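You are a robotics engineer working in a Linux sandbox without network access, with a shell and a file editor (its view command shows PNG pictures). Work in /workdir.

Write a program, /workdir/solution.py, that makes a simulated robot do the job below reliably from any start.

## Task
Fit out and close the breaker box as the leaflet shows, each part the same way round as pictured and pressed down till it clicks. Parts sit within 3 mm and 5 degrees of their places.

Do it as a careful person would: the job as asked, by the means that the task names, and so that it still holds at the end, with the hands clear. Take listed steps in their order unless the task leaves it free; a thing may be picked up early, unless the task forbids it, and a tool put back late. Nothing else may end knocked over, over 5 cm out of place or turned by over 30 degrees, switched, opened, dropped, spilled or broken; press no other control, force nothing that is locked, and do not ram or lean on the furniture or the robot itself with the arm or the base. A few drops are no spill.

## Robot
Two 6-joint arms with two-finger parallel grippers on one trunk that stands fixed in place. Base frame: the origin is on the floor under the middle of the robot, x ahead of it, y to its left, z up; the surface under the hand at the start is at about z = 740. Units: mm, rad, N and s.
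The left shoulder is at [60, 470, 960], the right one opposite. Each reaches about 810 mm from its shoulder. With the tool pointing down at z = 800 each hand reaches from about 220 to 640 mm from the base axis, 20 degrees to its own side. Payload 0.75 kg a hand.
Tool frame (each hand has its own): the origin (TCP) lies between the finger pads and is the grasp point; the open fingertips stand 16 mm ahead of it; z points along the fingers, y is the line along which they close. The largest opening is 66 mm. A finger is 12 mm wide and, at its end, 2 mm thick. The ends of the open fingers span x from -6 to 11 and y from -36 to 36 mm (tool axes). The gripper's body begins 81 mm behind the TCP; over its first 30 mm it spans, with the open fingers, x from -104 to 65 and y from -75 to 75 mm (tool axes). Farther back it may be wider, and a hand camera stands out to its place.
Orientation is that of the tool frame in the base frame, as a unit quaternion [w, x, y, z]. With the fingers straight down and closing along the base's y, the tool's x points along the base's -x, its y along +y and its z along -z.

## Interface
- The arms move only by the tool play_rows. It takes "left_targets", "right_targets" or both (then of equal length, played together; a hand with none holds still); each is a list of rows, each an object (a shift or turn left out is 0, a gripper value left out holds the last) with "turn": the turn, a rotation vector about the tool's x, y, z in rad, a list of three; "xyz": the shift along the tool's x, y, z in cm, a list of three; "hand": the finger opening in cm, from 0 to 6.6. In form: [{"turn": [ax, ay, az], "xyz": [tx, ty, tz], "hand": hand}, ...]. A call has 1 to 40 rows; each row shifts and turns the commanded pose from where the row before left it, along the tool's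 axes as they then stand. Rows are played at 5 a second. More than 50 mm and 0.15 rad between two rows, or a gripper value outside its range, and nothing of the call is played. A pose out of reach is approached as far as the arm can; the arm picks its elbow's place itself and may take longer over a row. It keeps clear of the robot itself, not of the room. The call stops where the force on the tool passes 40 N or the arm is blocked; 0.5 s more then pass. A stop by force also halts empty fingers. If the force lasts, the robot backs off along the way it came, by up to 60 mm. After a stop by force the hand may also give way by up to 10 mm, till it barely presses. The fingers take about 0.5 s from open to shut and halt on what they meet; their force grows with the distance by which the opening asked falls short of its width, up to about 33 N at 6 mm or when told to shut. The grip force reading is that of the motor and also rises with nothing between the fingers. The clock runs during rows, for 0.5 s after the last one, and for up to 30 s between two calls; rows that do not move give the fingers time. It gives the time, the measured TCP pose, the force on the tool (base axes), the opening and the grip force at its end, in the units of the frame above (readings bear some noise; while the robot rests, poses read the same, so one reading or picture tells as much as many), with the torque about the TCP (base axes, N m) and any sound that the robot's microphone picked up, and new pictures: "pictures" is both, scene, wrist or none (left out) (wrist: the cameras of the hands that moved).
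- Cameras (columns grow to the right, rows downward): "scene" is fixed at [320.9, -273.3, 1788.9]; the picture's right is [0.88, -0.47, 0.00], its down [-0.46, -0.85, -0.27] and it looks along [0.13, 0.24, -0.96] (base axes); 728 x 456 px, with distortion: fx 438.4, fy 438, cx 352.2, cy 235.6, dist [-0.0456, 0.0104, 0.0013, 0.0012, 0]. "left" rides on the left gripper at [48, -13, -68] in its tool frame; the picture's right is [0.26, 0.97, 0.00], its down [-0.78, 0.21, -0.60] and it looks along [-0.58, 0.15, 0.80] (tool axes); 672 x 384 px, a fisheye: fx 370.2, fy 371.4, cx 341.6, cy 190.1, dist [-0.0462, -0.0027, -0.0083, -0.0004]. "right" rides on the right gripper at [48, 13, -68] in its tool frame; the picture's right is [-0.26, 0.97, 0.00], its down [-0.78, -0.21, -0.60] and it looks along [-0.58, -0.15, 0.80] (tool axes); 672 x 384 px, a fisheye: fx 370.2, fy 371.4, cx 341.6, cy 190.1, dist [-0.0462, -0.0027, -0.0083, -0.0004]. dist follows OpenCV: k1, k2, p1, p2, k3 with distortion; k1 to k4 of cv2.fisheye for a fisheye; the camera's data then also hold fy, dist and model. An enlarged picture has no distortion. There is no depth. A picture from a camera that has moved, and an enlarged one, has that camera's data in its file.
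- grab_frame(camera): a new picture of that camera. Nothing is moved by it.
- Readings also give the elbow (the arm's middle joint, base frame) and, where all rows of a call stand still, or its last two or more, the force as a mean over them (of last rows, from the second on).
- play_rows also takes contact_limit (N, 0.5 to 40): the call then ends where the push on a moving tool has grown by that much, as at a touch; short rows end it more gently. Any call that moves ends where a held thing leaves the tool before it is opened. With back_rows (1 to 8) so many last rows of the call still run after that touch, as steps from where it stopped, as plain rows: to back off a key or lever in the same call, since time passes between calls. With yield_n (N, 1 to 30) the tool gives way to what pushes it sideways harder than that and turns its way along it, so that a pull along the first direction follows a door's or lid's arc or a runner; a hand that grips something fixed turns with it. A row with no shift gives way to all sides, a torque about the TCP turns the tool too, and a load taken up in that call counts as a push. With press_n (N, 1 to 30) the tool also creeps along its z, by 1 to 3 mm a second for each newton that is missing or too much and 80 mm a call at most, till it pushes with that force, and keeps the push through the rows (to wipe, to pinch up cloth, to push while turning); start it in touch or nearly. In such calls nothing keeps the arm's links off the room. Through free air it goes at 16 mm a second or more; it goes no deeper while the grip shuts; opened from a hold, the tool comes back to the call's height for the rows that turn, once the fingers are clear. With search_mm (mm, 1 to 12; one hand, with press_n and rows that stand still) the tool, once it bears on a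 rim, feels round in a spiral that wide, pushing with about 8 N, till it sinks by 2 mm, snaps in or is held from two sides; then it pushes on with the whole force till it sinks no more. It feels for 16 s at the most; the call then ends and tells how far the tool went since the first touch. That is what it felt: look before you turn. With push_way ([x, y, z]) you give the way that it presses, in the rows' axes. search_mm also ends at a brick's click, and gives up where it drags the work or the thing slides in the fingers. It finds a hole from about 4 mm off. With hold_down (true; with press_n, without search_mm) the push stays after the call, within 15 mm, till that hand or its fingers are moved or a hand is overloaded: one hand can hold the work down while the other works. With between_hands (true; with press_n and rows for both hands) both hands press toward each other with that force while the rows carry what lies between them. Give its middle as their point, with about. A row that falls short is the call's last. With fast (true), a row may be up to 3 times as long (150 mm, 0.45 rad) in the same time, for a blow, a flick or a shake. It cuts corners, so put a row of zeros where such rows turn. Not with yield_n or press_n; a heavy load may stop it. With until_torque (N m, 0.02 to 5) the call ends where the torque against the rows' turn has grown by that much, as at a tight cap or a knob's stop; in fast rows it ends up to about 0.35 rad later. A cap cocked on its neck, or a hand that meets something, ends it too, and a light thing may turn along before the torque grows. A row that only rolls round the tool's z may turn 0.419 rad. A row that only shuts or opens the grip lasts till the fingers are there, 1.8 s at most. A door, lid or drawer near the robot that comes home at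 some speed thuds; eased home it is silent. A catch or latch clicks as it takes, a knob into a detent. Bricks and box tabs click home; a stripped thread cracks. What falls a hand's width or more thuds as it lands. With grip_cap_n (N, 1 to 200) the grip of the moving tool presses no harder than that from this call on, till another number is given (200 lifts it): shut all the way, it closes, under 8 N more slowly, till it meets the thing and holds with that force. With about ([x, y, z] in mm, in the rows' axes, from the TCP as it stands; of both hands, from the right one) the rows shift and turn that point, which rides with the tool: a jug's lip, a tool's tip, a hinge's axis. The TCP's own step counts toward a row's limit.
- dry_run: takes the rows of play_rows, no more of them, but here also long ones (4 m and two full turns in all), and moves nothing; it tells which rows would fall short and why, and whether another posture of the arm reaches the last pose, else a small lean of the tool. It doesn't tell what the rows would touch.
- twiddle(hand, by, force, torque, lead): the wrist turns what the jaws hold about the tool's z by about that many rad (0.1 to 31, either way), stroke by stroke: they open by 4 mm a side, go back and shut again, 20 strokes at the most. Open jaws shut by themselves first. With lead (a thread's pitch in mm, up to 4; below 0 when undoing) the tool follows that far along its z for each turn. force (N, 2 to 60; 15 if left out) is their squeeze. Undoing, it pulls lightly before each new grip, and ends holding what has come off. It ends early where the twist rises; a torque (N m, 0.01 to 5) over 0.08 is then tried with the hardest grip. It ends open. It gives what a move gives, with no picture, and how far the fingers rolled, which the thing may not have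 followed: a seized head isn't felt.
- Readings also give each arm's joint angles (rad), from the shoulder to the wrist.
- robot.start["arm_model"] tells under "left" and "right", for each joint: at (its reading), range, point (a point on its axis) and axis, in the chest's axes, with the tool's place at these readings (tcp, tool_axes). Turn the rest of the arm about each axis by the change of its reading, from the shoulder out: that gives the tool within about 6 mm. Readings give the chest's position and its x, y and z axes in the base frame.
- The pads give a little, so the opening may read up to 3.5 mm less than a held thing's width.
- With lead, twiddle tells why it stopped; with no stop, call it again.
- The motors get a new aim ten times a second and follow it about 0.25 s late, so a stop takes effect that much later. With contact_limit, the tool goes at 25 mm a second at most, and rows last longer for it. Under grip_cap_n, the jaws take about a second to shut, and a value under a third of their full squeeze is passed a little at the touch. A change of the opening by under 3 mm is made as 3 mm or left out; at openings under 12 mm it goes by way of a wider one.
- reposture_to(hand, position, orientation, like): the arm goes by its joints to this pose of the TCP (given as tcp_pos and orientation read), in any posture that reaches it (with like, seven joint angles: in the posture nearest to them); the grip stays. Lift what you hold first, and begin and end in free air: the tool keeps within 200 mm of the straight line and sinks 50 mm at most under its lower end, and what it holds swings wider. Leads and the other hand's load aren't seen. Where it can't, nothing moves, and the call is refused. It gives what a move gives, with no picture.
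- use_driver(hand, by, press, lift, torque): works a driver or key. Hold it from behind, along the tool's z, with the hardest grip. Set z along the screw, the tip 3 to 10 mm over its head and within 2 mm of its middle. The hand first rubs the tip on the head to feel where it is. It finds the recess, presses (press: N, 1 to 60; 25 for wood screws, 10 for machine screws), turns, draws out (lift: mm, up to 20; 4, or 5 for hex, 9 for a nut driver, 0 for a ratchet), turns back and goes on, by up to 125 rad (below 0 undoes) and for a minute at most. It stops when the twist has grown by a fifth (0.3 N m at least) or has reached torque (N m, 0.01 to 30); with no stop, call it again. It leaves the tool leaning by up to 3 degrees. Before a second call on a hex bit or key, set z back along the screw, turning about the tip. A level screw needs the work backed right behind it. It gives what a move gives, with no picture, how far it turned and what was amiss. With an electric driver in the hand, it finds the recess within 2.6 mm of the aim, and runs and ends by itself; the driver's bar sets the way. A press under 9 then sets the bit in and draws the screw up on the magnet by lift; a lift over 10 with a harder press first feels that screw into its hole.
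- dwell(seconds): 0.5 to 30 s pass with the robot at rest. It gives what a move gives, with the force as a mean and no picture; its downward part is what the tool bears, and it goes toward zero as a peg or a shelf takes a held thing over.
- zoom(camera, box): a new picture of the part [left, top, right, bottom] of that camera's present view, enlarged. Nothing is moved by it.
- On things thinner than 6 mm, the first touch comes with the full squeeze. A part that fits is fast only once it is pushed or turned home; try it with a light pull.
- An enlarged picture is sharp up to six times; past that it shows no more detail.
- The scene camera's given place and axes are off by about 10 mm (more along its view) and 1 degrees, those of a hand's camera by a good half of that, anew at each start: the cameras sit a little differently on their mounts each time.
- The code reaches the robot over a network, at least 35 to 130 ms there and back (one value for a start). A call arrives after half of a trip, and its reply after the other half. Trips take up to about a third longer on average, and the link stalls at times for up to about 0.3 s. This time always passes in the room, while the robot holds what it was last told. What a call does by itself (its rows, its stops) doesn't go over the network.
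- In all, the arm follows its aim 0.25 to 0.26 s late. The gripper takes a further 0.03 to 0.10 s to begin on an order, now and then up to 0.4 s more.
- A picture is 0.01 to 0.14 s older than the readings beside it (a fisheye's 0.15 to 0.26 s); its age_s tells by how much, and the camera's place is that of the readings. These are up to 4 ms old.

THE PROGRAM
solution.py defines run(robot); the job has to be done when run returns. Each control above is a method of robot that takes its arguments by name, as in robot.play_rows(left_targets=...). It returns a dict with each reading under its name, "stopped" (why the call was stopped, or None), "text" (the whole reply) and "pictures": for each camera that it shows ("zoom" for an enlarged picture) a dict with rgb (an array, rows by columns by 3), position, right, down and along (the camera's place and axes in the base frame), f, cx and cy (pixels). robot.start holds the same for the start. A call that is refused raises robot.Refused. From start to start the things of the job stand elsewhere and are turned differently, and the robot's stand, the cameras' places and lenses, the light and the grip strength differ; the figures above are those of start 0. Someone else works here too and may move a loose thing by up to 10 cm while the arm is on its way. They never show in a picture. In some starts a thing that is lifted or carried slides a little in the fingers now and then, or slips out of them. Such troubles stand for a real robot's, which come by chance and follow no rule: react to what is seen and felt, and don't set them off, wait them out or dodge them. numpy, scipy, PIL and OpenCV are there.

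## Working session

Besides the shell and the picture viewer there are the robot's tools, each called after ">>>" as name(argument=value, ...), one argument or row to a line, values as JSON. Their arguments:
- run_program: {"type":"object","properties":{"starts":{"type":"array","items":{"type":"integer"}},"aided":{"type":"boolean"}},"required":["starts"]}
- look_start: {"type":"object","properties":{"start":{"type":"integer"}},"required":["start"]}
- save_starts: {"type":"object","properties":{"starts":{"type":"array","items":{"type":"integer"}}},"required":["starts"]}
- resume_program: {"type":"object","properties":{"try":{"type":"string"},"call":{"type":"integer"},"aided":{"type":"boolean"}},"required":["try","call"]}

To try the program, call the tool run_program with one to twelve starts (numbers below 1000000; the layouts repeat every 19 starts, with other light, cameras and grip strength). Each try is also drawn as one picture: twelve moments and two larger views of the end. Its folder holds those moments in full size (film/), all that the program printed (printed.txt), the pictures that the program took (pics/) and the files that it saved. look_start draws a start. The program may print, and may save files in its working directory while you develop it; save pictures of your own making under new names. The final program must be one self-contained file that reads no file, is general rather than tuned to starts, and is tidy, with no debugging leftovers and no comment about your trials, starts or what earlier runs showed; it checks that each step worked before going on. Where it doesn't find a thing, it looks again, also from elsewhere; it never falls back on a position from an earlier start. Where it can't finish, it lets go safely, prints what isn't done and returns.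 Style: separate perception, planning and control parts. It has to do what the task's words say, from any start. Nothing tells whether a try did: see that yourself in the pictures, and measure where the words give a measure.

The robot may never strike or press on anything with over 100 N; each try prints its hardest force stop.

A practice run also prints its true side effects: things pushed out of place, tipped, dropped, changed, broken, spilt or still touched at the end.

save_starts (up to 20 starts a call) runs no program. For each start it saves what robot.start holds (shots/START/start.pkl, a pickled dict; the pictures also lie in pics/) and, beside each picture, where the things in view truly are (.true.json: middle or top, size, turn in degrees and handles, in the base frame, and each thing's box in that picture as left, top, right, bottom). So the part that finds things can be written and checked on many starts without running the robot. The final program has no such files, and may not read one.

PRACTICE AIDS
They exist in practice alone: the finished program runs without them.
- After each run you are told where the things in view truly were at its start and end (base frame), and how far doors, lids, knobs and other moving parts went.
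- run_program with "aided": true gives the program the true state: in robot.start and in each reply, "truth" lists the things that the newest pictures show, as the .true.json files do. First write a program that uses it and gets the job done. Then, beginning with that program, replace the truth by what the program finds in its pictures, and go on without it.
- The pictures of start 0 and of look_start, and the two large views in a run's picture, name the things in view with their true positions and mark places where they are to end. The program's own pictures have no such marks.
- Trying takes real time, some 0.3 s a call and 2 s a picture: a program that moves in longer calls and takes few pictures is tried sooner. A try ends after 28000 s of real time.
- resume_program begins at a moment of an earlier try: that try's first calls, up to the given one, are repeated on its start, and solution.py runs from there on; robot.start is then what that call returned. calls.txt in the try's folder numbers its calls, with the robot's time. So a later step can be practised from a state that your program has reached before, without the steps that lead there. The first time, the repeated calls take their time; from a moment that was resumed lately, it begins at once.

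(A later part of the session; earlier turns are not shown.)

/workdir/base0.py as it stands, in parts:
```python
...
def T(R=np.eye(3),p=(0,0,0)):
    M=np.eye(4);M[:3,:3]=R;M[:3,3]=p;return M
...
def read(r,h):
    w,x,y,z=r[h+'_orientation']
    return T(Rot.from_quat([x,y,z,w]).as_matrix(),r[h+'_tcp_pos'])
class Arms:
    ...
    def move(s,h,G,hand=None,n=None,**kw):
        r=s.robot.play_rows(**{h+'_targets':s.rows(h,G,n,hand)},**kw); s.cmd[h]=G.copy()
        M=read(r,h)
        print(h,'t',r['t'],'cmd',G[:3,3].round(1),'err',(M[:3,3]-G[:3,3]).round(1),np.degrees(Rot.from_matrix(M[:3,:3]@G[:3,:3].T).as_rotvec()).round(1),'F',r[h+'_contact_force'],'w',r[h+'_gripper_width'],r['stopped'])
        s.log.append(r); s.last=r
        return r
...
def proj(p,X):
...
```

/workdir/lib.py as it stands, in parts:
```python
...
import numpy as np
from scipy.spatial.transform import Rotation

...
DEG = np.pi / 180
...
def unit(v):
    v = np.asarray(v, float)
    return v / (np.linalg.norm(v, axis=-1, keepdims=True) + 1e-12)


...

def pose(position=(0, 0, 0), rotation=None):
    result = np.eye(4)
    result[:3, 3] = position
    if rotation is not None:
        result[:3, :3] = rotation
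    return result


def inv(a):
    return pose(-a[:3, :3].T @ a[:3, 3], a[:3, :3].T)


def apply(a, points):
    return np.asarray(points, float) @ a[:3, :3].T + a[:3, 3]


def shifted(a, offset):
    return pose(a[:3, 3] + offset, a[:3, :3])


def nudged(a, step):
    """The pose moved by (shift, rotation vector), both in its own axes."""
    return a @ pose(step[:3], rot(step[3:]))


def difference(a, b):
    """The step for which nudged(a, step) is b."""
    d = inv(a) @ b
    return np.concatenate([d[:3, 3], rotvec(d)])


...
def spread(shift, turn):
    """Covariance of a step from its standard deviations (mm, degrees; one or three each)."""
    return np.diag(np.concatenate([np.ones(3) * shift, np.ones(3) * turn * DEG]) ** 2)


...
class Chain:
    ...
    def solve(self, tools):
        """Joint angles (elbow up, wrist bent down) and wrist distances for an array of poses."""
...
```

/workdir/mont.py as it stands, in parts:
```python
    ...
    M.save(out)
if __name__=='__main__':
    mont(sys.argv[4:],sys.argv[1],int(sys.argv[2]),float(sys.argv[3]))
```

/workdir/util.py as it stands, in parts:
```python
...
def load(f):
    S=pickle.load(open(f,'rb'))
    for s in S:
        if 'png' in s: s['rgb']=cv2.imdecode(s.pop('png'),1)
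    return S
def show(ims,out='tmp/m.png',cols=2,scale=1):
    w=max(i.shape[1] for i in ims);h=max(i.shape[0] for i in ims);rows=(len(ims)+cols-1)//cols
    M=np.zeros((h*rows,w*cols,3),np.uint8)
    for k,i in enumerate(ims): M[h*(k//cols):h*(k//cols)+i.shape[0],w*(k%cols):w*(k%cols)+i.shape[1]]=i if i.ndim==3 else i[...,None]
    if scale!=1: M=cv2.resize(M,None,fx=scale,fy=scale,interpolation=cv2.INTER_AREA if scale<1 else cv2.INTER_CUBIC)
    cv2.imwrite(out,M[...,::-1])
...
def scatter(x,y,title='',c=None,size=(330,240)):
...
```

```bash
cd /workdir
cat > src/b_models.py <<'EOF'

# ======================================================================================
# Models
# ======================================================================================

MAT, WOOD, PINE, WHITE, DARK, BLUE, CYAN, GREEN, ORANGE, RED, YELLOW, BRASS, OTHER = range(13)


class Solid:
    """A convex piece of one material."""

    def __init__(self, vertices, material, traced=True):
        self.vertices = np.array(vertices, float)
        self.material = material
        hull = ConvexHull(self.vertices)
        self.planes, face = np.unique(hull.equations.round(5), axis=0, return_inverse=True)
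        face = face.ravel()
        edges = [sorted(set(hull.simplices[i]) & set(hull.simplices[j])) + [face[i], face[j]]
                 for i, others in enumerate(hull.neighbors) for j in others
                 if traced and face[i] < face[j]]
        self.edges = np.array([e for e in edges if np.linalg.norm(
            self.vertices[e[0]] - self.vertices[e[1]]) > 3], int).reshape(-1, 4)


def box(x, y, z, material, bevel=0.0, corner=0.0, traced=True):
    """A block; a range is (from, to) or a half width.  Edges may be bevelled, corners round."""
    ranges = np.sort([(-r, r) if np.isscalar(r) else r for r in (x, y, z)], axis=1)
    middle, half = ranges.mean(1), np.ptp(ranges, axis=1) / 2
    if corner:
        cuts = [corner * np.array([1 - np.cos(a), 1 - np.sin(a), 0])
                for a in np.linspace(0, np.pi / 2, 4)]
    else:
        cuts = bevel * (1 - np.eye(3)) if bevel else [np.zeros(3)]
    return Solid([middle + np.array(s) * (half - cut)
                  for s in itertools.product((-1, 1), repeat=3) for cut in cuts], material, traced)


def frame_of(x, y, inner, outer, z, material):
    """Four walls round (x, y), given the half sizes of the hole and of the outside."""
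    return [wall for s in (-1, 1) for wall in (
        box((x + s * inner[0], x + s * outer[0]), (y - outer[1], y + outer[1]), z, material),
        box((x - inner[0], x + inner[0]), (y + s * inner[1], y + s * outer[1]), z, material))]


def board_solids():
    solids = [box(160, 410, (-1, 0), MAT, corner=6), box(160, 410, (-8, -1), PINE, corner=6),
              box((-195, 500), 800, (-30, -8), WOOD, traced=False)]
    solids += frame_of(55, 0, (79, 121), (91, 133), (0, 8), PINE)
    stands = [(-65, 180 + 50 * i, 10) for i in range(5)] + [(75, 215, 19), (75, 345, 19)]
    for s in (-1, 1):
        solids += [box((x - 30, x + 30), (y + s * gap, y + s * (gap + 4)), (0, 8), PINE)
                   for x, y, gap in stands]
        solids.append(box((-112 + s * 1.5, -112 + s * 5.5), 48, (0, 8), PINE))
    return solids


def base_solids():
    solids = [box(78, 120, (0, 3), WHITE, corner=5), box((75, 78), 116, (3, 24), WHITE),
              box((-78, -75), 116, (3, 6), WHITE), box((-78, -75), 46.5, (6, 24), WHITE),
              box(22, (99, 107), (3, 38), YELLOW, bevel=0.8),
              box(13.5, (-104, 99), (3, 4), WHITE)]
    for s in (-1, 1):
        solids += [box(74, (s * 117, s * 120), (3, 24), WHITE),
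                   box((-78, -75), (s * 73.5, s * 116), (6, 24), WHITE),
                   box((s * 12.5, s * 17.5), (-104, 99), (9.5, 10.5), WHITE),
                   box((s * 12.5, s * 13.5), (-104, 99), (4, 9.5), WHITE)]
        solids += [Solid([(t * 70 + a * w, s * 112 + b * w, z) for a in (-1, 1) for b in (-1, 1)
                          for w, z in ((4.5, 3), (4.5, 27), (1.5, 33))], WHITE) for t in (-1, 1)]
        solids += frame_of(58, s * 48, (6.5, 26.5), (9.5, 29.5), (3, 11), BLUE if s > 0 else GREEN)
    return solids


def module_solids(width, colour):
    w = width / 2 - 0.1
    return [box(41, w, (7.5, 42), WHITE), box(22.5, w, (42, 66), WHITE),
            box((-41, -18), w, (0, 7.5), WHITE), box((18, 41), w, (0, 7.5), WHITE),
            box((-16, -8), w - 3, (66, 71), colour, bevel=1)]


def bar_solids(colour):
    return [box(6, 26, (0, 20), colour, bevel=0.8), box(4, 24, (20, 29), BRASS)]


def entry_solids():
    return [box((2, 7), 17, (0, 18), DARK, bevel=1), box((-7, -2), 17, (0, 18), DARK, bevel=1),
            box(2, 13, (0, 18), DARK)]


def busbar_solids():
    return ([box(5, 53, (8, 15), ORANGE, bevel=0.6), box((-6, 2), 10, (15, 29), ORANGE, bevel=0.8)]
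            + [box(0.75, (y - 2, y + 2), (0, 8), ORANGE) for y in range(-45, 46, 18)])


def cover_solids():
    solids = frame_of(0, 0, (23, 99.5), (72, 114), (45, 48), WHITE)
    for s in (-1, 1):
        solids += [box((s * 72, s * 78), 115, (45, 48), WHITE), box(73, (s * 114, s * 120), (45, 48), WHITE),
                   box((s * 75, s * 78), 115, (0, 45), WHITE), box(73, (s * 117, s * 120), (0, 45), WHITE),
                   box((s * 57, s * 63), 30, (48, 60), WHITE, bevel=1)]
        solids += [box((t * 68, t * 78), (s * 110, s * 120), (0, 48), WHITE, corner=4.9) for t in (-1, 1)]
    return solids + [box((-42, -26), 99, (48, 48.1), YELLOW)]


def plate_solids():
    return [box(25, 8.8, (4, 12), WHITE, bevel=1), box(22.5, 8, (0, 4), WHITE)]


def finger_solids(side):
    """A finger with the inner edge of its tip at y = 0."""
    sections = ((16, 5, 0, 2), (-38, 24, 6, 24), (-81, 16, 8, 26))
    return [Solid([(s * half, side * y, z) for z, half, inner, outer in sections
                   for s in (-1, 1) for y in (inner, outer)], DARK, traced=False)]

EOF
sed -i 's/^from scipy.spatial.transform import Rotation/from scipy.spatial import ConvexHull\nfrom scipy.spatial.transform import Rotation/' src/a_geometry.py
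cat > src/d_vision.py <<'EOF'

# ======================================================================================
# Perception: fitting models to pictures
# ======================================================================================

class Frame:
    """A pose relative to a parent frame (None: the board), with the solids that it carries."""

    def __init__(self, local, parent=None, solids=()):
        self.local, self.parent, self.solids = local, parent, list(solids)

    @property
    def world(self):
        return self.local if self.parent is None else self.parent.world @ self.local

    def chain(self):
        return [self] + (self.parent.chain() if self.parent else [])

    def attach(self, parent):
        self.local = self.world if parent is None else inv(parent.world) @ self.world
        self.parent = parent


def camera_pose(picture):
    axes = np.stack([picture['right'], picture['down'], picture['along']], axis=1)
    return pose(picture['position'], Rotation.from_matrix(axes).as_matrix())


def sample(image, pixels):
    flat = pixels.reshape(len(pixels), -1, 2).astype(np.float32)
    values = cv2.remap(image, flat, None, cv2.INTER_LINEAR, borderMode=cv2.BORDER_REPLICATE)
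    return values.reshape(pixels.shape[:-1] + image.shape[2:])


class Outline:
    """Points on the visible edges of some bodies in one view."""

    def __init__(self, view, bodies, **columns):
        self.view, self.bodies, self.columns = view, bodies, columns
        self.__dict__.update(columns)

    def __len__(self):
        return len(self.owner)

    def only(self, keep):
        return Outline(self.view, self.bodies, **{k: v[keep] for k, v in self.columns.items()})

    def in_camera(self):
        to_camera = inv(self.view.camera.world)
        poses = np.array([to_camera @ b.world for b in self.bodies])[self.owner]
        return np.einsum('nij,nj->ni', poses[:, :3, :3], self.point) + poses[:, :3, 3]

    def sway(self, frame):
        """For each point 1, -1 or 0: it moves in the picture with, against or not with the frame."""
        carried = np.array([frame in b.chain() for b in self.bodies], int)
        return carried[self.owner] - (frame in self.view.camera.chain())

    def jacobian(self, frames):
        """Motion of the points across their edges (pixels) for steps of the frames."""
        p = self.in_camera()
        slope = np.c_[self.normal, -(self.normal * p[:, :2]).sum(1) / p[:, 2]] * (self.view.f / p[:, 2:])
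        blocks = []
        for frame in frames:
            to_frame = inv(frame.world) @ self.view.camera.world
            s = slope @ to_frame[:3, :3].T
            blocks.append(np.c_[s, np.cross(apply(to_frame, p), s)] * self.sway(frame)[:, None])
        return np.hstack(blocks)


class View:
    """An undistorted picture and the frame of the camera that took it."""

    def __init__(self, picture, camera):
        self.camera, self.rgb = camera, picture['rgb']
        self.f, self.centre = picture['f'], np.array([picture['cx'], picture['cy']])
        self.size = np.array(self.rgb.shape[1::-1])
        log = np.log(cv2.GaussianBlur(self.rgb.astype(np.float32), (0, 0), 0.8) + 20)
        self.gradient = [cv2.Sobel(log, -1, dx, 1 - dx, scale=1 / 8) for dx in (1, 0)]

    def pixels(self, in_camera):
        return self.centre + self.f * in_camera[..., :2] / np.maximum(in_camera[..., 2:], 1)

    def project(self, points):
        return self.pixels(apply(inv(self.camera.world), points))

    def rays(self, pixels):
        return np.concatenate([(pixels - self.centre) / self.f, np.ones_like(pixels[..., :1])], -1)

    def on_plane(self, pixels, height):
        camera = self.camera.world
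        rays = self.rays(np.asarray(pixels, float)) @ camera[:3, :3].T
        return camera[:3, 3] + rays * (height - camera[2, 3]) / rays[..., 2:]

    def shows(self, pixels, margin=0):
        return ((pixels >= margin) & (pixels <= self.size - 1 - margin)).all(-1)

    def placed(self, bodies):
        """The solids that reach into the picture, in the camera's frame."""
        to_camera, result = inv(self.camera.world), []
        for index, body in enumerate(bodies):
            a = to_camera @ body.world
            for solid in body.solids:
                vertices = apply(a, solid.vertices)
                pixels = self.pixels(vertices)
                low, high = pixels.min(0), pixels.max(0)
                if vertices[:, 2].max() > 5 and (high > 0).all() and (low < self.size).all():
                    normals = solid.planes[:, :3] @ a[:3, :3].T
                    result.append((index, solid, vertices, normals,
                                   solid.planes[:, 3] - normals @ a[:3, 3], low, high))
        return result

    def cast(self, placed, pixels):
        """For each pixel: the nearest solid's index (-1: none), its depth and its normal."""
        rays, u, v = self.rays(pixels), pixels[:, 0], pixels[:, 1]
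        hit, depth, facing = np.full(len(u), -1), np.full(len(u), 1e5), np.zeros((len(u), 3))
        for k, (_, _, _, normals, heights, low, high) in enumerate(placed):
            near = np.flatnonzero((u >= low[0]) & (u <= high[0]) & (v >= low[1]) & (v <= high[1]))
            if not len(near):
                continue
            slope = rays[near] @ normals.T
            t = -heights / np.where(slope == 0, 1e-12, slope)
            entering = np.where(slope < 0, t, -1e9)
            first, last = entering.max(1), np.where(slope < 0, 1e9, t).min(1)
            good = (first < last) & (first > 0) & (first < depth[near])
            near = near[good]
            hit[near], depth[near], facing[near] = k, first[good], normals[entering[good].argmax(1)]
        return hit, depth, facing

    def outline(self, bodies, traced, spacing=6):
        """Points along those edges of the traced bodies that show between unlike surfaces."""
        placed = self.placed(bodies)
        ends, local, source = [np.zeros((0, 2, 3))], [np.zeros((0, 2, 3))], [np.zeros(0, int)]
        for k, (index, solid, vertices, _, heights, _, _) in enumerate(placed):
            if bodies[index] in traced:
                edges = solid.edges[(heights[solid.edges[:, 2:]] > 0).any(1), :2]
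                ends.append(vertices[edges])
                local.append(solid.vertices[edges])
                source.append(np.full(len(edges), k))
        ends, local, source = map(np.concatenate, (ends, local, source))
        along = ends[:, 1] - ends[:, 0]
        middle = ends.mean(1)
        extent = np.linalg.norm(np.cross(along, middle), axis=1) / (middle ** 2).sum(1) * self.f
        counts = np.minimum(np.round(extent / spacing), 150).astype(int)
        edge = np.repeat(np.arange(len(ends)), counts)
        share = ((np.arange(len(edge)) - (np.cumsum(counts) - counts)[edge] + 0.5) / counts[edge])[:, None]
        points = ends[edge, 0] + share * along[edge]
        keep = (points[:, 2] > 20) & self.shows(self.pixels(points), 4)
        edge, share, points = edge[keep], share[keep], points[keep]
        pixels = self.pixels(points)
        normal = unit(np.cross(points, along[edge])[:, :2])
        hit, depth, facing = (a.reshape(2, len(edge), *a.shape[1:]) for a in self.cast(
            placed, np.concatenate([pixels - 0.7 * normal, pixels + 0.7 * normal])))
        slack = 0.5 + 4 * points[:, 2] / self.f
        visible = (abs(depth.min(0) - points[:, 2]) < slack) & (hit == source[edge]).any(0)
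        materials = np.array([p[1].material for p in placed] + [OTHER])[hit]
        unlike = ((materials[0] != materials[1]) | ((facing[0] * facing[1]).sum(1) < 0.6)
                  | (np.ptp(depth, axis=0) > 2 * slack + 1))
        owner = np.array([p[0] for p in placed] + [0], int)[source[edge]]
        return Outline(self, bodies, owner=owner, edge=edge, normal=normal, sides=materials.T,
                       solid=np.array([p[1] for p in placed] + [None])[source[edge]],
                       point=local[edge, 0] * (1 - share) + local[edge, 1] * share).only(visible & unlike)

    def strength(self, outline, pixels):
        """How much the picture looks like the outline's edges (0 to 1) at pixels (point, trial)."""
        gu, gv = (sample(g, pixels) for g in self.gradient)
        nu, nv = (outline.normal[:, i, None, None] for i in (0, 1))
        across, along = gu * nu + gv * nv, gu * nv - gv * nu
        return np.sqrt(np.maximum((across ** 2).sum(-1) - 3 * (along ** 2).sum(-1), 0))

    def match(self, outline, reach):
        """Offset (pixels) from each point to the likeliest edge across it, and a weight."""
        offsets = np.arange(-reach - 1, reach + 1.1, 0.5 if reach < 5 else 1.0)
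        pixels = self.pixels(outline.in_camera())[:, None] + offsets[:, None] * outline.normal[:, None]
        raw = self.strength(outline, pixels)
        raw = raw / (raw + 0.08)
        score, count = raw.copy(), np.ones((len(raw), 1))
        for lag in (1, 2):
            same = (outline.edge[lag:] == outline.edge[:-lag])[:, None]
            score[lag:] += same * raw[:-lag]
            score[:-lag] += same * raw[lag:]
            count[lag:] += same
            count[:-lag] += same
        score /= count
        left, mid, right = score[:, :-2], score[:, 1:-1], score[:, 2:]
        peaks = mid * (mid >= left) * (mid > right)
        best = (peaks * np.exp(-0.7 * (offsets[1:-1] / reach) ** 2)).argmax(1)
        a, b, c, weight = (s[np.arange(len(best)), best] for s in (left, mid, right, peaks))
        fine = np.clip(0.5 * (a - c) / np.minimum(a - 2 * b + c, -1e-6), -0.5, 0.5)
        return offsets[best + 1] + fine * (offsets[1] - offsets[0]), weight


def refine(views, bodies, traced, priors, reaches=(8, 5, 3, 2), spacing=6):
    """Moves the frames in priors {frame: (mean, covariance)} till the edges fit the views.

    Returns the information matrix that the pictures give about these frames.
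    """
    frames = list(priors)
    stiffness = block_diag(*[np.linalg.inv(priors[f][1]) for f in frames])
    information = np.zeros_like(stiffness)
    for stage, reach in enumerate(reaches):
        if stage % 2 == 0:
            outlines = [o for o in (v.outline(bodies, traced, spacing) for v in views) if len(o)]
        if not outlines:
            break
        jacobian = np.vstack([o.jacobian(frames) for o in outlines])
        offset, weight = np.hstack([o.view.match(o, reach) for o in outlines])
        weight = weight * np.hstack([np.bincount(o.edge)[o.edge] ** -0.4 for o in outlines])
        pull = np.hstack([difference(f.local, priors[f][0]) for f in frames])
        step = np.zeros(len(pull))
        for width in reach * np.array([1, 0.6, 0.4, 0.3]):
            w = weight / (1 + ((offset - jacobian @ step) / width) ** 2) ** 2 / max(width, 0.8) ** 2
            information = jacobian.T @ (w[:, None] * jacobian)
            step = np.linalg.solve(information + stiffness, jacobian.T @ (w * offset) + stiffness @ pull)
        for frame, part in zip(frames, step.reshape(-1, 6)):
            frame.local = nudged(frame.local, part)
    return information


def agreement(views, bodies, traced, spacing=6):
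    """Mean edge strength along the traced bodies' outlines, and the number of points on them."""
    scores = [np.zeros(0)]
    for view in views:
        outline = view.outline(bodies, traced, spacing)
        if len(outline):
            offset, weight = view.match(outline, 2)
            scores.append(weight * np.exp(-(offset / 1.5) ** 2))
    scores = np.concatenate(scores)
    return scores.sum() / (len(scores) + 3), len(scores)

EOF
sed -i 's/^from scipy.spatial import ConvexHull/from scipy.linalg import block_diag\nfrom scipy.spatial import ConvexHull/' src/a_geometry.py
cat > mk.sh <<'EOF'
#!/bin/sh
cat src/[a-y]_*.py > lib.py
EOF
chmod +x mk.sh; ./mk.sh
cat >> util.py <<'EOF'
def overlay(view,bodies,traced=None,scale=1,spacing=4,flip=False):
    im=cv2.resize(view.rgb,None,fx=scale,fy=scale,interpolation=cv2.INTER_CUBIC) if scale!=1 else view.rgb.copy()
    o=view.outline(bodies,traced or bodies,spacing)
    if len(o):
        for p in (view.pixels(o.in_camera())+0.5)*scale-0.5: cv2.circle(im,(int(round(p[0]*16)),int(round(p[1]*16))),10,(255,0,255),-1,cv2.LINE_AA,4)
    return im[::-1,::-1] if flip else im
EOF
cat > t1.py <<'EOF'
from lib import *
from util import *
import time
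ims=[]
for run in ['005_start3','005_start15']:
    S=load(f'runs/{run}/survey.pkl')
    b=np.array([t for t in S[0]['truth'] if t['name']=='breaker box board'][0]['centre'])
    cam=Frame(shifted(camera_pose(S[0]),-b)); c0=cam.local
    board=Frame(pose(),None,board_solids()); base=Frame(pose([55,0,0]),None,base_solids())
    B=[board,base]+[Frame(pose([-65,180+50*i,0]),None,module_solids(18,c)) for i,c in enumerate([GREEN,DARK,ORANGE,GREEN,DARK])]+[Frame(pose([70,-280,0]),None,cover_solids()),Frame(pose([-112,0,0]),None,busbar_solids())]
    V=[View(s,cam) for s in S[1:5]]
    t=time.time()
    o=V[3].outline(B,B); px=V[3].pixels(o.in_camera()); g=np.mgrid[-70:71:2,-70:71:2].reshape(2,-1).T
    print(len(o),time.time()-t)
    o=o.only(slice(None,None,3)); sc=V[3].strength(o,px[::3,None]+g); sc=(sc/(sc+0.08)).mean(0); d=g[sc.argmax()]
    cam.local=nudged(c0,np.r_[0,0,0,d[1]/V[3].f,-d[0]/V[3].f,0])
    t=time.time()
    refine(V,B,B,{cam:(c0,spread(15,1.5))},(12,8,8,5,3,2,2)); print(time.time()-t,difference(c0,cam.local),agreement(V,B,B))
    ims+=[overlay(v,B) for v in (V[0],V[2],V[3])]
show(ims[0::3]+ims[1::3]+ims[2::3])
EOF
python3 t1.py
```

```text
1687 0.01925945281982422
0.3101029396057129 [-4.36710942e+00 -5.06937638e+00 -1.87494219e+00  6.90132654e-03
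  1.79319676e-02 -3.80841507e-03] (np.float64(0.5043057384389464), 5157)
2224 0.0209963321685791
0.4060530662536621 [-7.89829889e+00 -1.75824118e+01  1.62827950e+00 -1.62170443e-02
  7.15681549e-03  8.90421327e-03] (np.float64(0.5060609516950916), 7416)
```

View /workdir/tmp/m.png

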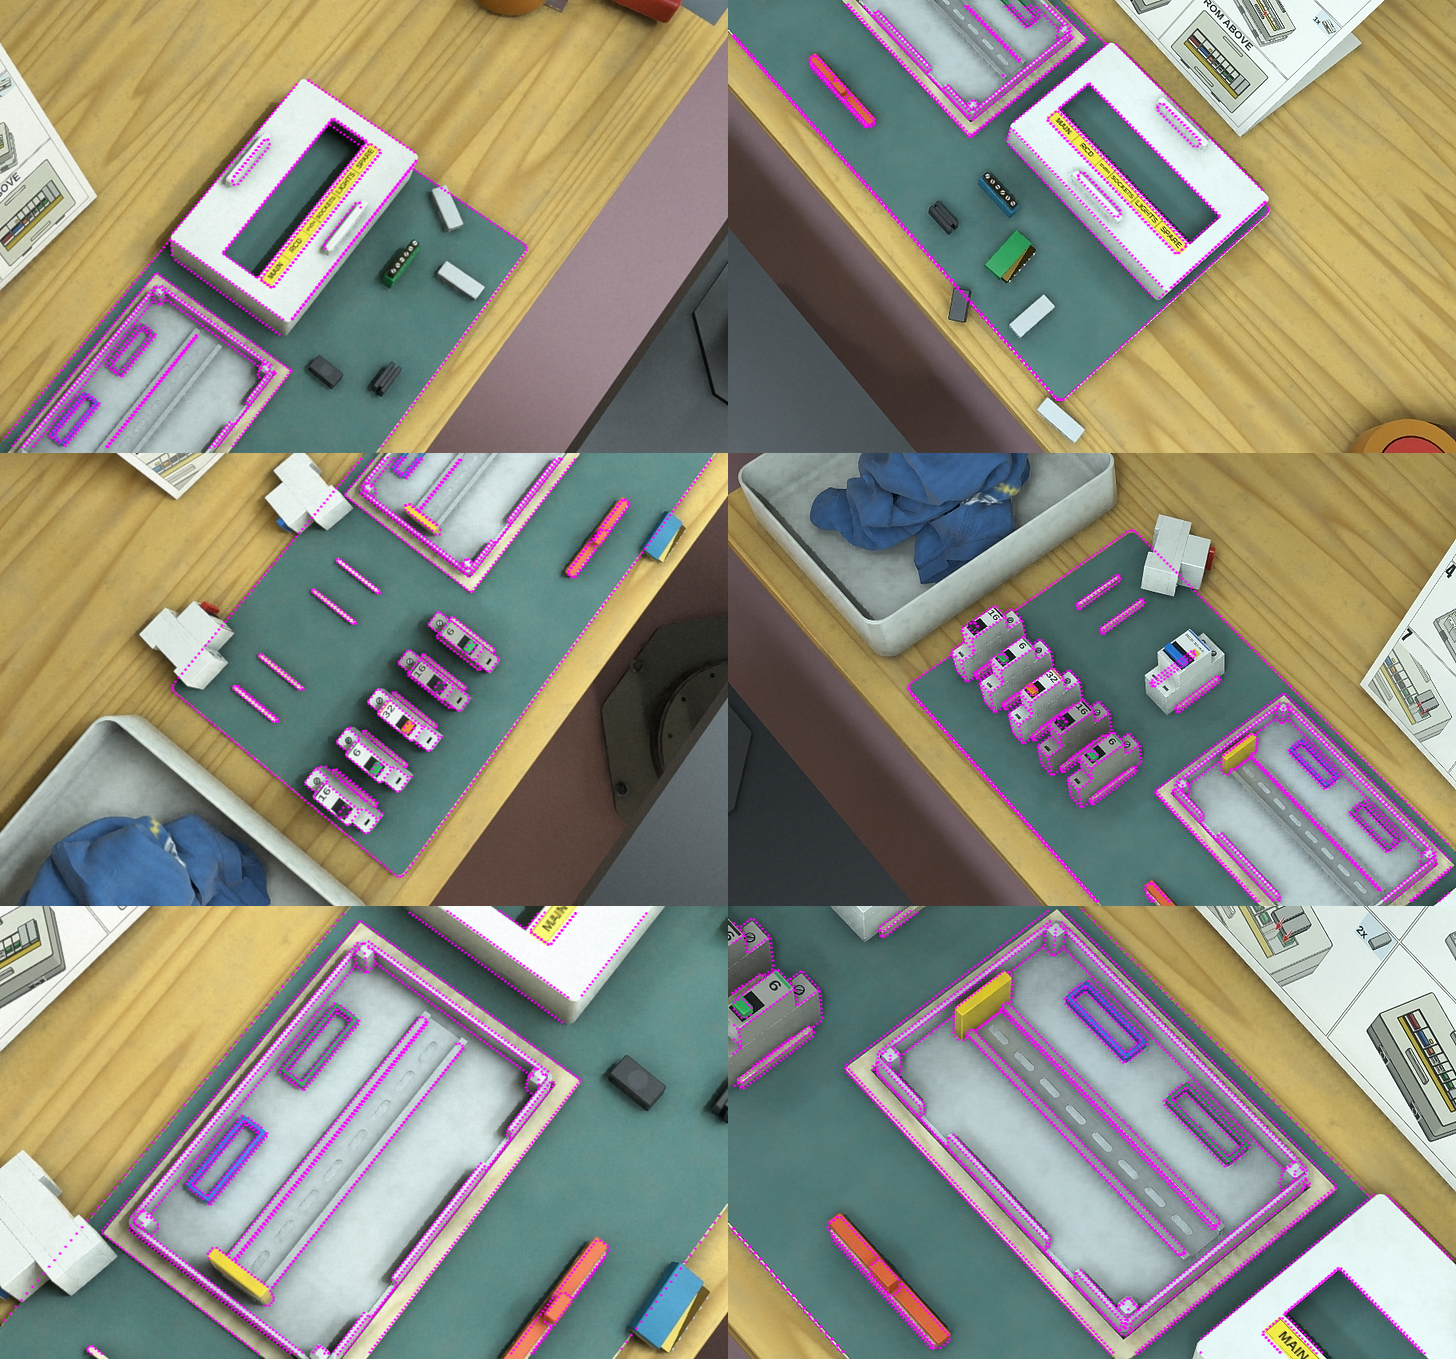

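```bash
cd /workdir; cat > ba.py <<'EOF'
# dev tool: bundle adjustment of box faces
from lib import *
from util import *
import time,os
from base0 import read
np.set_printoptions(precision=1,suppress=True,linewidth=170)
M=dict(board=board_solids(),base=base_solids(),cover=cover_solids(),busbar=busbar_solids(),entry=entry_solids(),plate=plate_solids(),bar=bar_solids(GREEN),m18=module_solids(18,GREEN),m36=module_solids(36,RED))
NAME={id(s):(k,i) for k,v in M.items() for i,s in enumerate(v)}
def kind(n):
    for a,b in (('board','board'),('cover','cover'),('busbar','busbar'),('entry','entry'),('plate','plate'),(' bar','bar'),('breaker','m18'),('switch','m36')):
        if a in n: return b
def shift_search(v,B,T,frame,R=70,rolls=(0,),step=2):
    best=(-1,)
    l0=frame.local; m=inv(frame.world)@v.camera.world
    o=v.outline(B,T,14); P=o.in_camera(); o2=o.only(slice(None,None,max(1,len(o)//250))); P=o2.in_camera()
    g=np.mgrid[-R:R+1:step,-R:R+1:step].reshape(2,-1).T/v.f
    for r in rolls:
        Rm=Rotation.from_rotvec(np.c_[g,np.full(len(g),r)]).as_matrix()
        px=v.pixels(np.einsum('kji,nj->nki',Rm,P)); sc=v.strength(o2,px)*v.shows(px); sc=(sc/(sc+0.08)).mean(0)
        if sc.max()>best[0]: best=(sc.max(),Rm[sc.argmax()])
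    frame.local=l0@m@pose(rotation=best[1])@inv(m)
def dataset(run,wrist=True):
    S=load(f'runs/{run}/survey.pkl'); truth=S[0]['truth']
    cf=f'tmp/{run}.cache'; C=pickle.load(open(cf,'rb')) if os.path.exists(cf) else {}
    b=np.array([t for t in truth if t['name']=='breaker box board'][0]['centre'])
    B=[Frame(pose(),None,M['board']),Frame(pose([55,0,0]),None,M['base'])]
    for t in truth:
        if t['yaw']==-90 and t['tilt']==0 and 'board' not in t['name'] and kind(t['name'])!='busbar' or (kind(t['name'])=='busbar' and t['tilt']==0 and t['centre'][0]-b[0]==-112):
            B.append(Frame(pose(np.r_[(t['centre']-b)[:2],0]),None,M[kind(t['name'])]))
    cam=Frame(shifted(camera_pose(S[0]),-b)); c0=cam.local
    V=[View(s,cam) for s in S[1:] if s['label'] not in('left','right')]
    if 'scene' in C: cam.local=C['scene']
    else:
        shift_search(V[3],B,B,cam); refine(V[:4],B,B,{cam:(c0,spread(15,1.5))},(12,8,8,5,3,2,2)); C['scene']=cam.local
    G=[dict(V=V,B=B,T=B,frame=cam,prior=(c0,spread(15,1.5)),key='scene')]
    if wrist:
      for k,s in enumerate(S):
        if s['label'] not in('left','right'): continue
        h=s['label'];r=s['reading']; H=shifted(read(r,h),-b); hand=Frame(H); c=Frame(inv(H)@shifted(camera_pose(s),-b),hand)
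        F=[Frame(pose([0,sd*r[h+'_gripper_width']/2,0]),hand,finger_solids(sd)) for sd in(-1,1)]
        v=View(s,c); pr=(H,spread(15,4))
        if k in C: hand.local=C[k]
        else:
            shift_search(v,B+F,B,hand,63,np.arange(-3,4)*2*DEG,3); refine([v],B+F,B,{hand:pr},(16,12,12,8,8,5,3,2)); C[k]=hand.local
        a=agreement([v],B+F,B)
        G.append(dict(V=[v],B=B+F,T=B,frame=hand,prior=pr,key=k,agree=a,reading=r,h=h,b=b,S0=S[0]))
    pickle.dump(C,open(cf,'wb'))
    return G
def adjust(G,reach):
    idx={k:i for i,k in enumerate(NAME.values())}; n=len(idx)*6; H=np.eye(n)/2.0**2; g=np.zeros(n)
    for d in G:
        refine(d['V'],d['B'],d['T'],{d['frame']:d['prior']},(3,2))
        Js=[];Jc=[];R=[];W=[]
        for v in d['V']:
            o=v.outline(d['B'],d['T'])
            if not len(o): continue
            r,w=v.match(o,reach); w=w*np.bincount(o.edge)[o.edge]**-0.4/(1+(r/reach*1.5)**2)**2
            J=np.zeros((len(o),n)); Jb=o.jacobian(d['T']).reshape(len(o),-1,6).sum(1)[:,:3]
            for i,s in enumerate(o.solid):
                if not hasattr(s,'mid'): s.mid=(s.vertices.min(0)+s.vertices.max(0))/2
                J[i,idx[NAME[id(s)]]*6+np.arange(3)*2+(o.point[i]>s.mid)]=Jb[i]
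            Js.append(J);Jc.append(o.jacobian([d['frame']]));R.append(r);W.append(w)
        import scipy.sparse as sp
        J,Jc,r,w=sp.csr_matrix(np.vstack(Js)),np.vstack(Jc),np.hstack(R),np.hstack(W)
        A=np.linalg.inv(Jc.T@(w[:,None]*Jc)+np.linalg.inv(d['prior'][1])); Bm=J.T@(w[:,None]*Jc)
        H+=(J.T@sp.diags(w)@J).toarray()-Bm@A@Bm.T; g+=J.T@(w*r)-Bm@A@(Jc.T@(w*r))
    Cv=np.linalg.inv(H); x=Cv@g; sd=np.sqrt(np.diag(Cv))
    for k,i in idx.items():
        s=M[k[0]][k[1]]; mid=(s.vertices.min(0)+s.vertices.max(0))/2; d=x[i*6:i*6+6].reshape(3,2)
        v=s.vertices+np.where(s.vertices>mid,d[:,1],d[:,0]); s.sd=sd[i*6:i*6+6]
        if len(s.edges):
            try: s.__init__(v,s.material)
            except Exception as e: pass
def report(keys):
    for k in keys:
        for i,s in enumerate(M[k]):
            r=np.c_[s.vertices.min(0),s.vertices.max(0)].ravel()
            if (s.sd<0.5).any(): print(k,i,' '.join((f'{a:.1f}' if e<0.5 else '?')+(' |' if j in(1,3) else '') for j,(a,e) in enumerate(zip(r,s.sd))))
if __name__=='__main__':
    for run in ['008_start0','008_start14','008_start9']:
        G=dataset(run); print(run,np.array([d['agree'][0]*100 for d in G[1:]]).astype(int))
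    show([overlay(d['V'][0],d['B'],d['T'],flip=True) for d in G[2:40:7]],cols=3,scale=0.8)
EOF
time python3 ba.py
```

```text
008_start0 [45 43 45 48 41 43 44 45 42 49 46 37 35 46 41 50 46 54 45 57 56 50 49 48 54 51 35 45 43 27 30 39 27 22 25 43 22 43 24 51 42 50 33 30 41 36 25 43 36 46 43 48]
008_start14 [53 49 47 45 50 41 44 43 43 44 50 47 34 36 46 31 51 47 50 49 47 38 37 53 34 58 46 43 34 27 47 29 43 38 49 46 44 41 46 32 52 44 42 41 47 40 41 42 46 47 41 45]
008_start9 [46 43 38 32 39 45 35 45 39 47 42 36 39 37 42 45 49 42 49 49 49 44 47 43 41 41 46 45 48 50 49 44 44 40 44 45 42 45 44 43 48 42 58 45 46 54 57 48 49 50 49 51]
real	2m19.449s
user	2m20.386s
sys	0m7.574s
```

View /workdir/tmp/m.png

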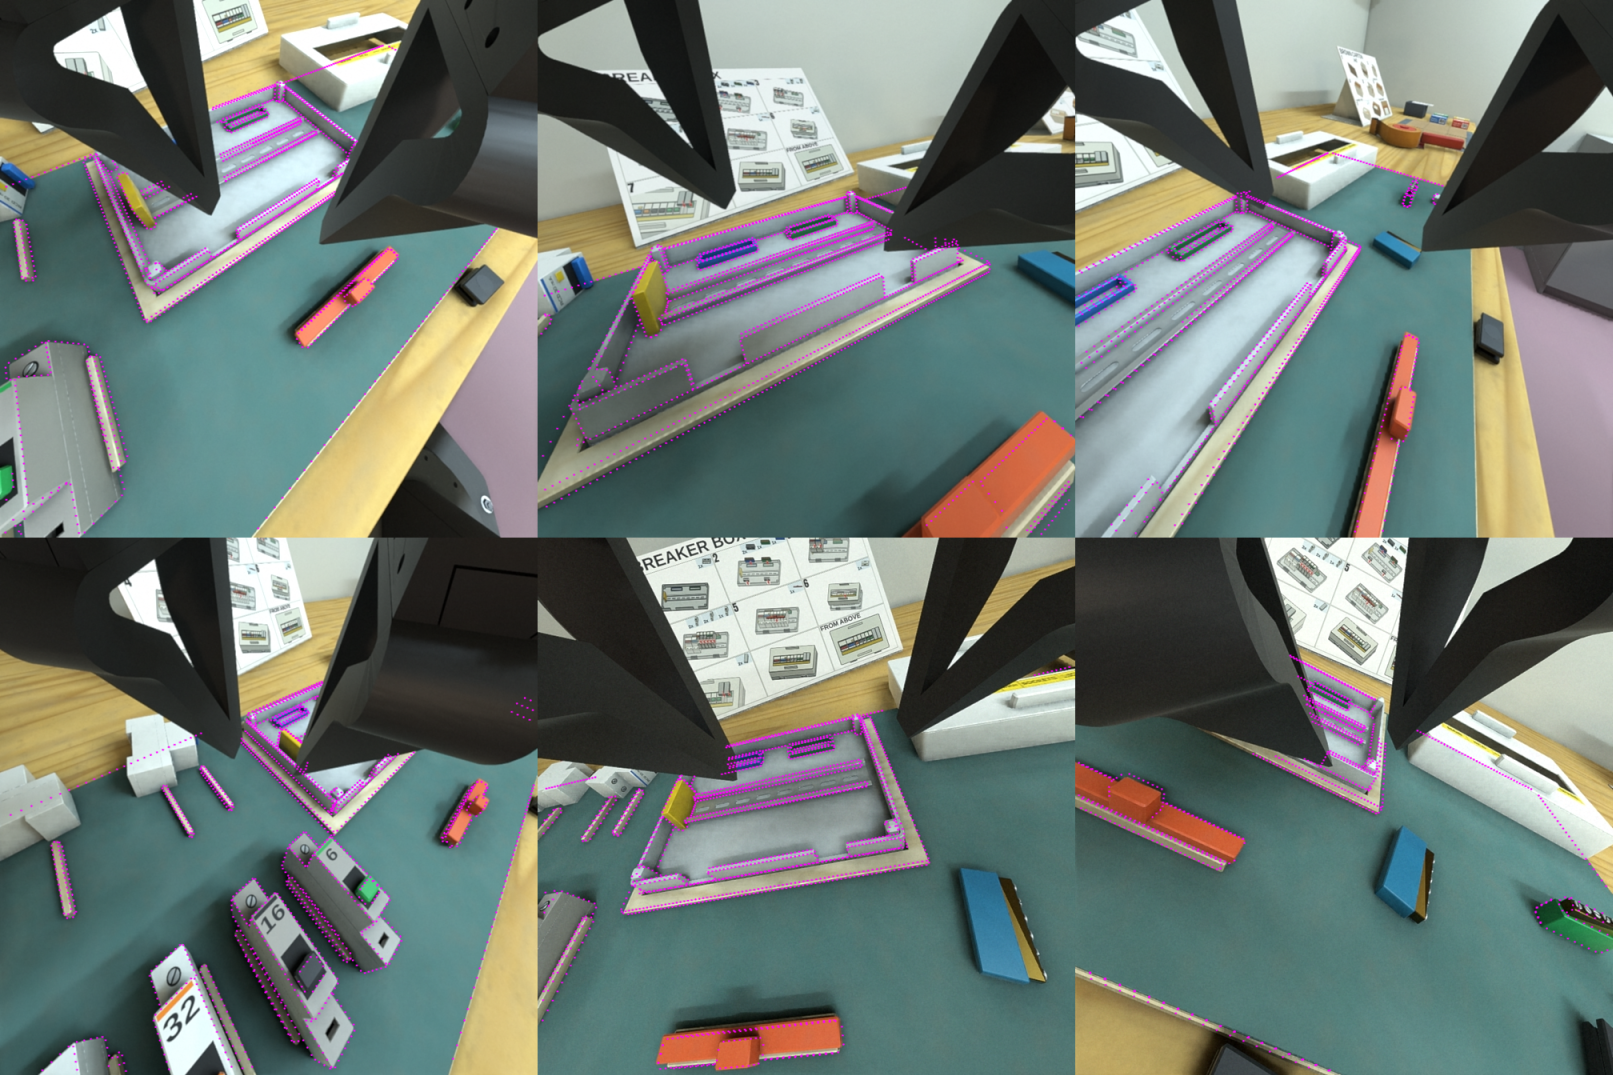

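```bash
cd /workdir; cat > ba2.py <<'EOF'
from ba import *
import sys
G=[]
runs=['008_start0','008_start14','008_start9','005_start3','005_start7','005_start15']
for run in runs:
    g=dataset(run)
    for d in g:
        d['run']=run
        for v in d['V']: v.gradient=[x.astype(np.float32) for x in v.gradient]; v.rgb=None
    g[0]['V']=g[0]['V'][:4]+g[0]['V'][4::2]
    G+=[g[0]]+[d for d in g[1::2] if d['agree'][0]>0.38]
    del g
for reach in (6,5,4,3,3,2,2): adjust(G,reach)
report(M)
EOF
time python3 ba2.py
```

```text
board 0 -159.2 ? | ? ? | ? ?
board 1 -159.1 159.2 | -409.0 409.7 | -7.5 -0.3
board 3 -36.2 -23.3 | -133.5 132.9 | 2.4 ?
board 5 134.6 145.6 | ? 132.8 | ? ?
board 6 ? ? | 121.3 133.3 | -0.5 ?
board 7 -95.4 -35.3 | 166.1 170.1 | 1.7 8.2
board 8 -95.4 -35.3 | 215.9 220.0 | 2.1 8.5
board 9 -95.4 -35.4 | 265.9 269.9 | 2.2 8.6
board 10 -95.4 -35.3 | 316.1 319.9 | 1.7 8.3
board 11 -95.4 -35.4 | 365.9 369.7 | 1.8 8.6
board 12 44.8 104.9 | 192.0 196.3 | 1.3 7.9
board 13 44.7 104.7 | 322.1 326.3 | 1.2 8.0
board 14 -116.7 -112.1 | -49.0 50.0 | 0.8 6.8
board 15 -95.3 -34.8 | 189.6 194.4 | 1.5 7.0
board 16 -95.2 -35.4 | 239.9 244.4 | 1.5 7.4
board 17 -95.1 ? | 289.0 294.4 | 1.5 ?
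board 18 -95.1 ? | 339.4 344.6 | ? ?
board 20 44.7 104.9 | 234.0 238.4 | 1.3 7.9
board 21 44.7 104.6 | 364.1 368.3 | 1.3 8.0
board 22 -110.1 -104.9 | -50.4 49.4 | 0.6 10.7
base 0 -78.7 75.5 | -117.3 117.6 | ? 3.1
base 1 74.7 77.9 | -114.3 ? | 3.9 24.3
base 2 -78.4 -75.0 | ? ? | ? 6.7
base 3 -78.2 -75.1 | -46.5 46.9 | 2.7 24.2
base 4 -21.0 20.8 | 99.5 107.3 | 3.7 38.4
base 5 ? 13.4 | ? 99.9 | ? 3.7
base 6 -74.0 76.9 | -119.9 -116.8 | 3.6 24.4
base 7 -78.2 -75.1 | -116.5 -73.1 | 3.1 24.4
base 8 -17.7 -12.6 | -107.9 ? | ? 11.2
base 9 ? -12.7 | ? ? | ? 11.5
base 10 -74.0 -65.4 | -115.9 -107.1 | ? 35.8
base 11 65.8 73.8 | -116.3 -107.2 | 3.3 34.6
base 12 48.5 51.4 | -76.6 -18.8 | 4.5 10.7
base 13 ? ? | -77.1 -75.0 | 3.6 10.2
base 14 64.2 67.2 | -77.2 -18.6 | 4.6 10.7
base 15 ? ? | -21.2 -18.5 | 4.2 10.8
base 16 -73.7 75.5 | 117.2 120.3 | 3.1 24.2
base 17 -78.3 -75.2 | 73.4 116.5 | 3.4 24.2
base 18 12.0 17.4 | -107.9 100.2 | ? 11.3
base 19 12.5 ? | -107.8 99.6 | 4.5 9.7
base 20 -74.7 -65.3 | 107.9 116.7 | ? 34.2
base 21 65.8 74.2 | 107.2 116.5 | 2.8 33.9
base 22 48.4 51.3 | 19.3 77.0 | 4.6 10.8
base 23 ? ? | 18.8 21.4 | 4.0 10.5
base 24 64.1 67.1 | 18.9 77.4 | 4.7 10.9
base 25 ? ? | 74.7 77.5 | 4.0 10.8
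cover 0 ? -23.0 | -120.7 ? | 43.4 ?
cover 1 ? ? | -119.5 -98.8 | 43.0 ?
cover 2 23.0 75.1 | -120.9 ? | 42.3 ?
cover 3 ? ? | 99.4 ? | 43.7 ?
cover 4 -78.3 ? | ? ? | 44.1 ?
cover 5 ? ? | -120.2 ? | 44.3 ?
cover 6 -78.3 ? | -115.8 118.0 | 1.0 44.5
cover 7 ? ? | -119.2 ? | ? 46.0
cover 8 -65.0 -57.6 | -34.2 31.6 | ? ?
cover 11 ? 77.2 | ? ? | ? 46.6
cover 12 ? ? | ? 120.4 | 44.4 ?
cover 13 ? 77.8 | ? ? | ? 45.9
cover 14 ? ? | ? 120.4 | 1.5 44.9
cover 15 57.7 ? | ? 34.8 | 44.9 59.7
cover 16 -78.3 ? | ? 120.9 | ? ?
cover 17 ? 78.1 | ? 120.3 | ? ?
cover 18 -39.6 -26.9 | -98.9 99.6 | 44.8 ?
busbar 0 -4.8 7.1 | -53.4 53.7 | 10.2 15.1
busbar 1 -6.3 2.8 | -8.6 9.2 | 15.7 30.1
entry 0 2.5 6.4 | -17.3 17.9 | ? 19.3
entry 1 -7.4 -2.9 | -16.5 17.1 | ? 18.2
entry 2 -1.9 1.4 | -12.9 13.2 | ? 18.0
plate 0 -25.3 24.9 | -8.9 8.7 | ? 12.9
plate 1 -23.7 22.5 | ? 7.9 | -0.1 ?
bar 0 -6.1 6.0 | -25.9 26.3 | 0.7 22.1
bar 1 -4.1 3.8 | -23.8 24.0 | 22.9 30.7
m18 0 -41.3 40.8 | -8.8 9.1 | 6.0 38.5
m18 1 -22.7 22.3 | -8.7 9.0 | 39.8 64.3
m18 2 -41.3 ? | -8.6 9.0 | 1.2 ?
m18 3 ? 40.6 | -8.7 9.1 | 1.4 ?
m18 4 -17.0 -7.2 | -6.5 6.7 | 63.9 71.6
m36 0 -41.7 ? | ? ? | ? ?
m36 1 -22.4 ? | ? ? | ? ?
real	0m56.210s
user	1m19.069s
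sys	0m2.707s
```

```bash
cd /workdir; python3 - <<'EOF'
import re
f='src/b_models.py'; s=open(f).read()
for a,b in [("box(160, 410, (-1, 0), MAT, corner=6), box(160, 410, (-8, -1), PINE, corner=6)","box(159, 409, (-1, 0), MAT, corner=6), box(160, 410, (-8, -1), PINE, corner=6)"),
("(91, 133), (0, 8), PINE","(91, 133), (0, 6), PINE"),
("box((-112 + s * 1.5, -112 + s * 5.5), 48, (0, 8), PINE)","box((-111 + s * 1.5, -111 + s * 5.5), 50, (0, 8), PINE)"),
("box(22, (99, 107), (3, 38)","box(21, (99.3, 107.3), (3, 38)"),
("(-104, 99)","(-108, 99.3)"),("(9.5, 10.5)","(10, 11)"),("(4, 9.5)","(4, 10)"),
("(7.5, 42), WHITE), box(22.5, w, (42, 66)","(6.5, 39), WHITE), box(22.5, w, (39, 64)"),("(0, 7.5)","(0, 6.5)"),
("box((-16, -8), w - 3, (66, 71)","box((-17, -7), w - 2.4, (64, 71)"),
("(0, 20), colour","(0, 22), colour"),("(20, 29), BRASS","(22, 30), BRASS"),
("box(5, 53, (8, 15), ORANGE, bevel=0.6), box((-6, 2), 10, (15, 29)","box((-4.5, 6.5), 53, (9, 15), ORANGE, bevel=0.6), box((-6.5, 2.5), 9, (15, 29)"),
("box(0.75, (y - 2, y + 2), (0, 8)","box((0, 2), (y - 2, y + 2), (0, 9)"),
("(45, 48)","(42, 45)"),("(0, 45), WHITE), box(73","(0, 42), WHITE), box(73"),("(0, 45), WHITE),\n","(0, 42), WHITE),\n"),("(0, 48)","(0, 45)"),
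("box((s * 57, s * 63), 30, (48, 60)","box((s * 57.5, s * 65.5), 35, (45, 60)"),("box((-42, -26), 99, (48, 48.1)","box((-40, -26), 99, (45, 45.1)"),
("((16, 5, 0, 2), (-38, 24, 6, 24), (-81, 16, 8, 26))","((16, 5, 0, 2), (-38, 27, 5, 26), (-81, 22, 6, 30))"),
]:
    assert a in s,a
    s=s.replace(a,b)
open(f,'w').write(s)
EOF
./mk.sh; sed -i 's/for reach in (6,5,4,3,3,2,2)/for d in G: refine(d["V"],d["B"],d["T"],{d["frame"]:d["prior"]})\nfor reach in (4,3,2)/' ba2.py; python3 ba2.py | grep -v '^base\|^board \(8\|9\|10\|11\|13\|16\|17\|18\|21\) '; python3 - <<'EOF'
from util import *
S=load('runs/008_start0/survey.pkl')
ims=[cv2.resize(s['rgb'][76:376,214:514],None,fx=1.7,fy=1.7,interpolation=cv2.INTER_CUBIC) for s in S if 'busbar' in s['label']]
from base0 import proj
b=np.array([389,-89,755.])
W=[(np.linalg.norm(s['position']-b),k) for k,s in enumerate(S) if s['label'] in('left','right') and (abs(proj(s,b)[0]-[336,190])<[230,130]).all()]
for _,k in sorted(W)[:5]:
    u,v=proj(S[k],b)[0].astype(int); u=np.clip(u,150,522); v=np.clip(v,150,522)
    ims.append(cv2.resize(S[k]['rgb'][v-150:v+150,u-150:u+150][::-1,::-1],None,fx=1.7,fy=1.7,interpolation=cv2.INTER_CUBIC))
show(ims,cols=3)
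EOF
```

```text
board 0 -159.0 159.1 | -409.0 409.0 | -1.7 -0.4
board 1 -160.2 160.1 | -410.4 410.2 | ? -2.3
board 3 -36.3 -24.3 | -133.0 133.0 | 2.4 3.5
board 4 ? ? | -133.0 -121.4 | ? 4.0
board 5 134.8 146.0 | -132.9 133.0 | ? 3.7
board 6 -24.1 ? | 121.2 133.0 | -1.5 3.5
board 7 -95.3 -35.2 | 165.9 169.9 | 1.2 7.7
board 12 44.9 105.1 | 191.9 196.1 | 0.8 7.4
board 14 -116.7 -112.2 | -49.8 50.1 | 0.4 6.7
board 15 -95.2 -34.7 | 189.4 194.3 | 0.8 6.4
board 19 ? -35.2 | ? 394.2 | ? ?
board 20 44.8 105.1 | 233.8 238.2 | 0.7 7.3
board 22 -109.1 -105.1 | -49.9 50.2 | -1.6 8.2
cover 0 ? -22.9 | ? ? | ? 44.7
cover 1 ? ? | ? -99.1 | ? 43.5
cover 2 23.2 ? | ? ? | 42.2 ?
cover 3 ? ? | 99.3 ? | ? 44.6
cover 4 -78.2 ? | ? ? | ? 44.4
cover 5 ? ? | -119.9 ? | ? 44.9
cover 6 -78.3 ? | ? ? | 0.8 44.2
cover 7 ? ? | -120.6 -117.2 | ? ?
cover 8 -65.8 -57.0 | -35.5 35.4 | 44.4 59.2
cover 11 72.4 78.1 | ? ? | ? 44.8
cover 12 ? ? | ? 120.2 | ? 44.8
cover 14 ? ? | 118.0 120.1 | 1.0 44.3
cover 15 57.1 67.6 | ? 35.1 | 44.9 60.4
cover 16 -78.2 ? | ? 120.7 | ? ?
cover 17 ? 78.4 | ? ? | ? ?
cover 18 -39.6 -26.5 | -99.4 99.4 | ? 45.5
busbar 0 -4.4 7.0 | -53.5 53.6 | 9.3 14.5
busbar 1 -6.4 2.8 | -8.8 9.0 | 15.2 29.5
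entry 0 2.1 6.7 | -17.2 17.4 | ? ?
entry 1 -7.3 -2.2 | -16.5 17.0 | ? ?
entry 2 ? 2.0 | -13.0 13.0 | 0.0 17.6
plate 0 -25.2 25.0 | -9.0 8.7 | ? 12.5
plate 1 -22.8 22.4 | ? 7.7 | -0.4 ?
bar 0 -6.0 6.0 | -26.0 26.1 | 0.2 21.8
bar 1 -4.1 3.9 | -23.9 23.9 | 22.5 30.3
m18 0 -41.2 40.9 | -8.9 8.9 | 5.3 37.9
m18 1 -22.6 22.4 | -8.8 8.9 | 39.2 63.7
m18 2 -41.2 ? | -8.7 8.8 | 0.6 ?
m18 3 ? 40.7 | -8.8 8.9 | 0.7 ?
m18 4 -16.9 -7.1 | -6.6 6.6 | 63.4 71.0
m36 0 -41.6 ? | ? ? | ? ?
```

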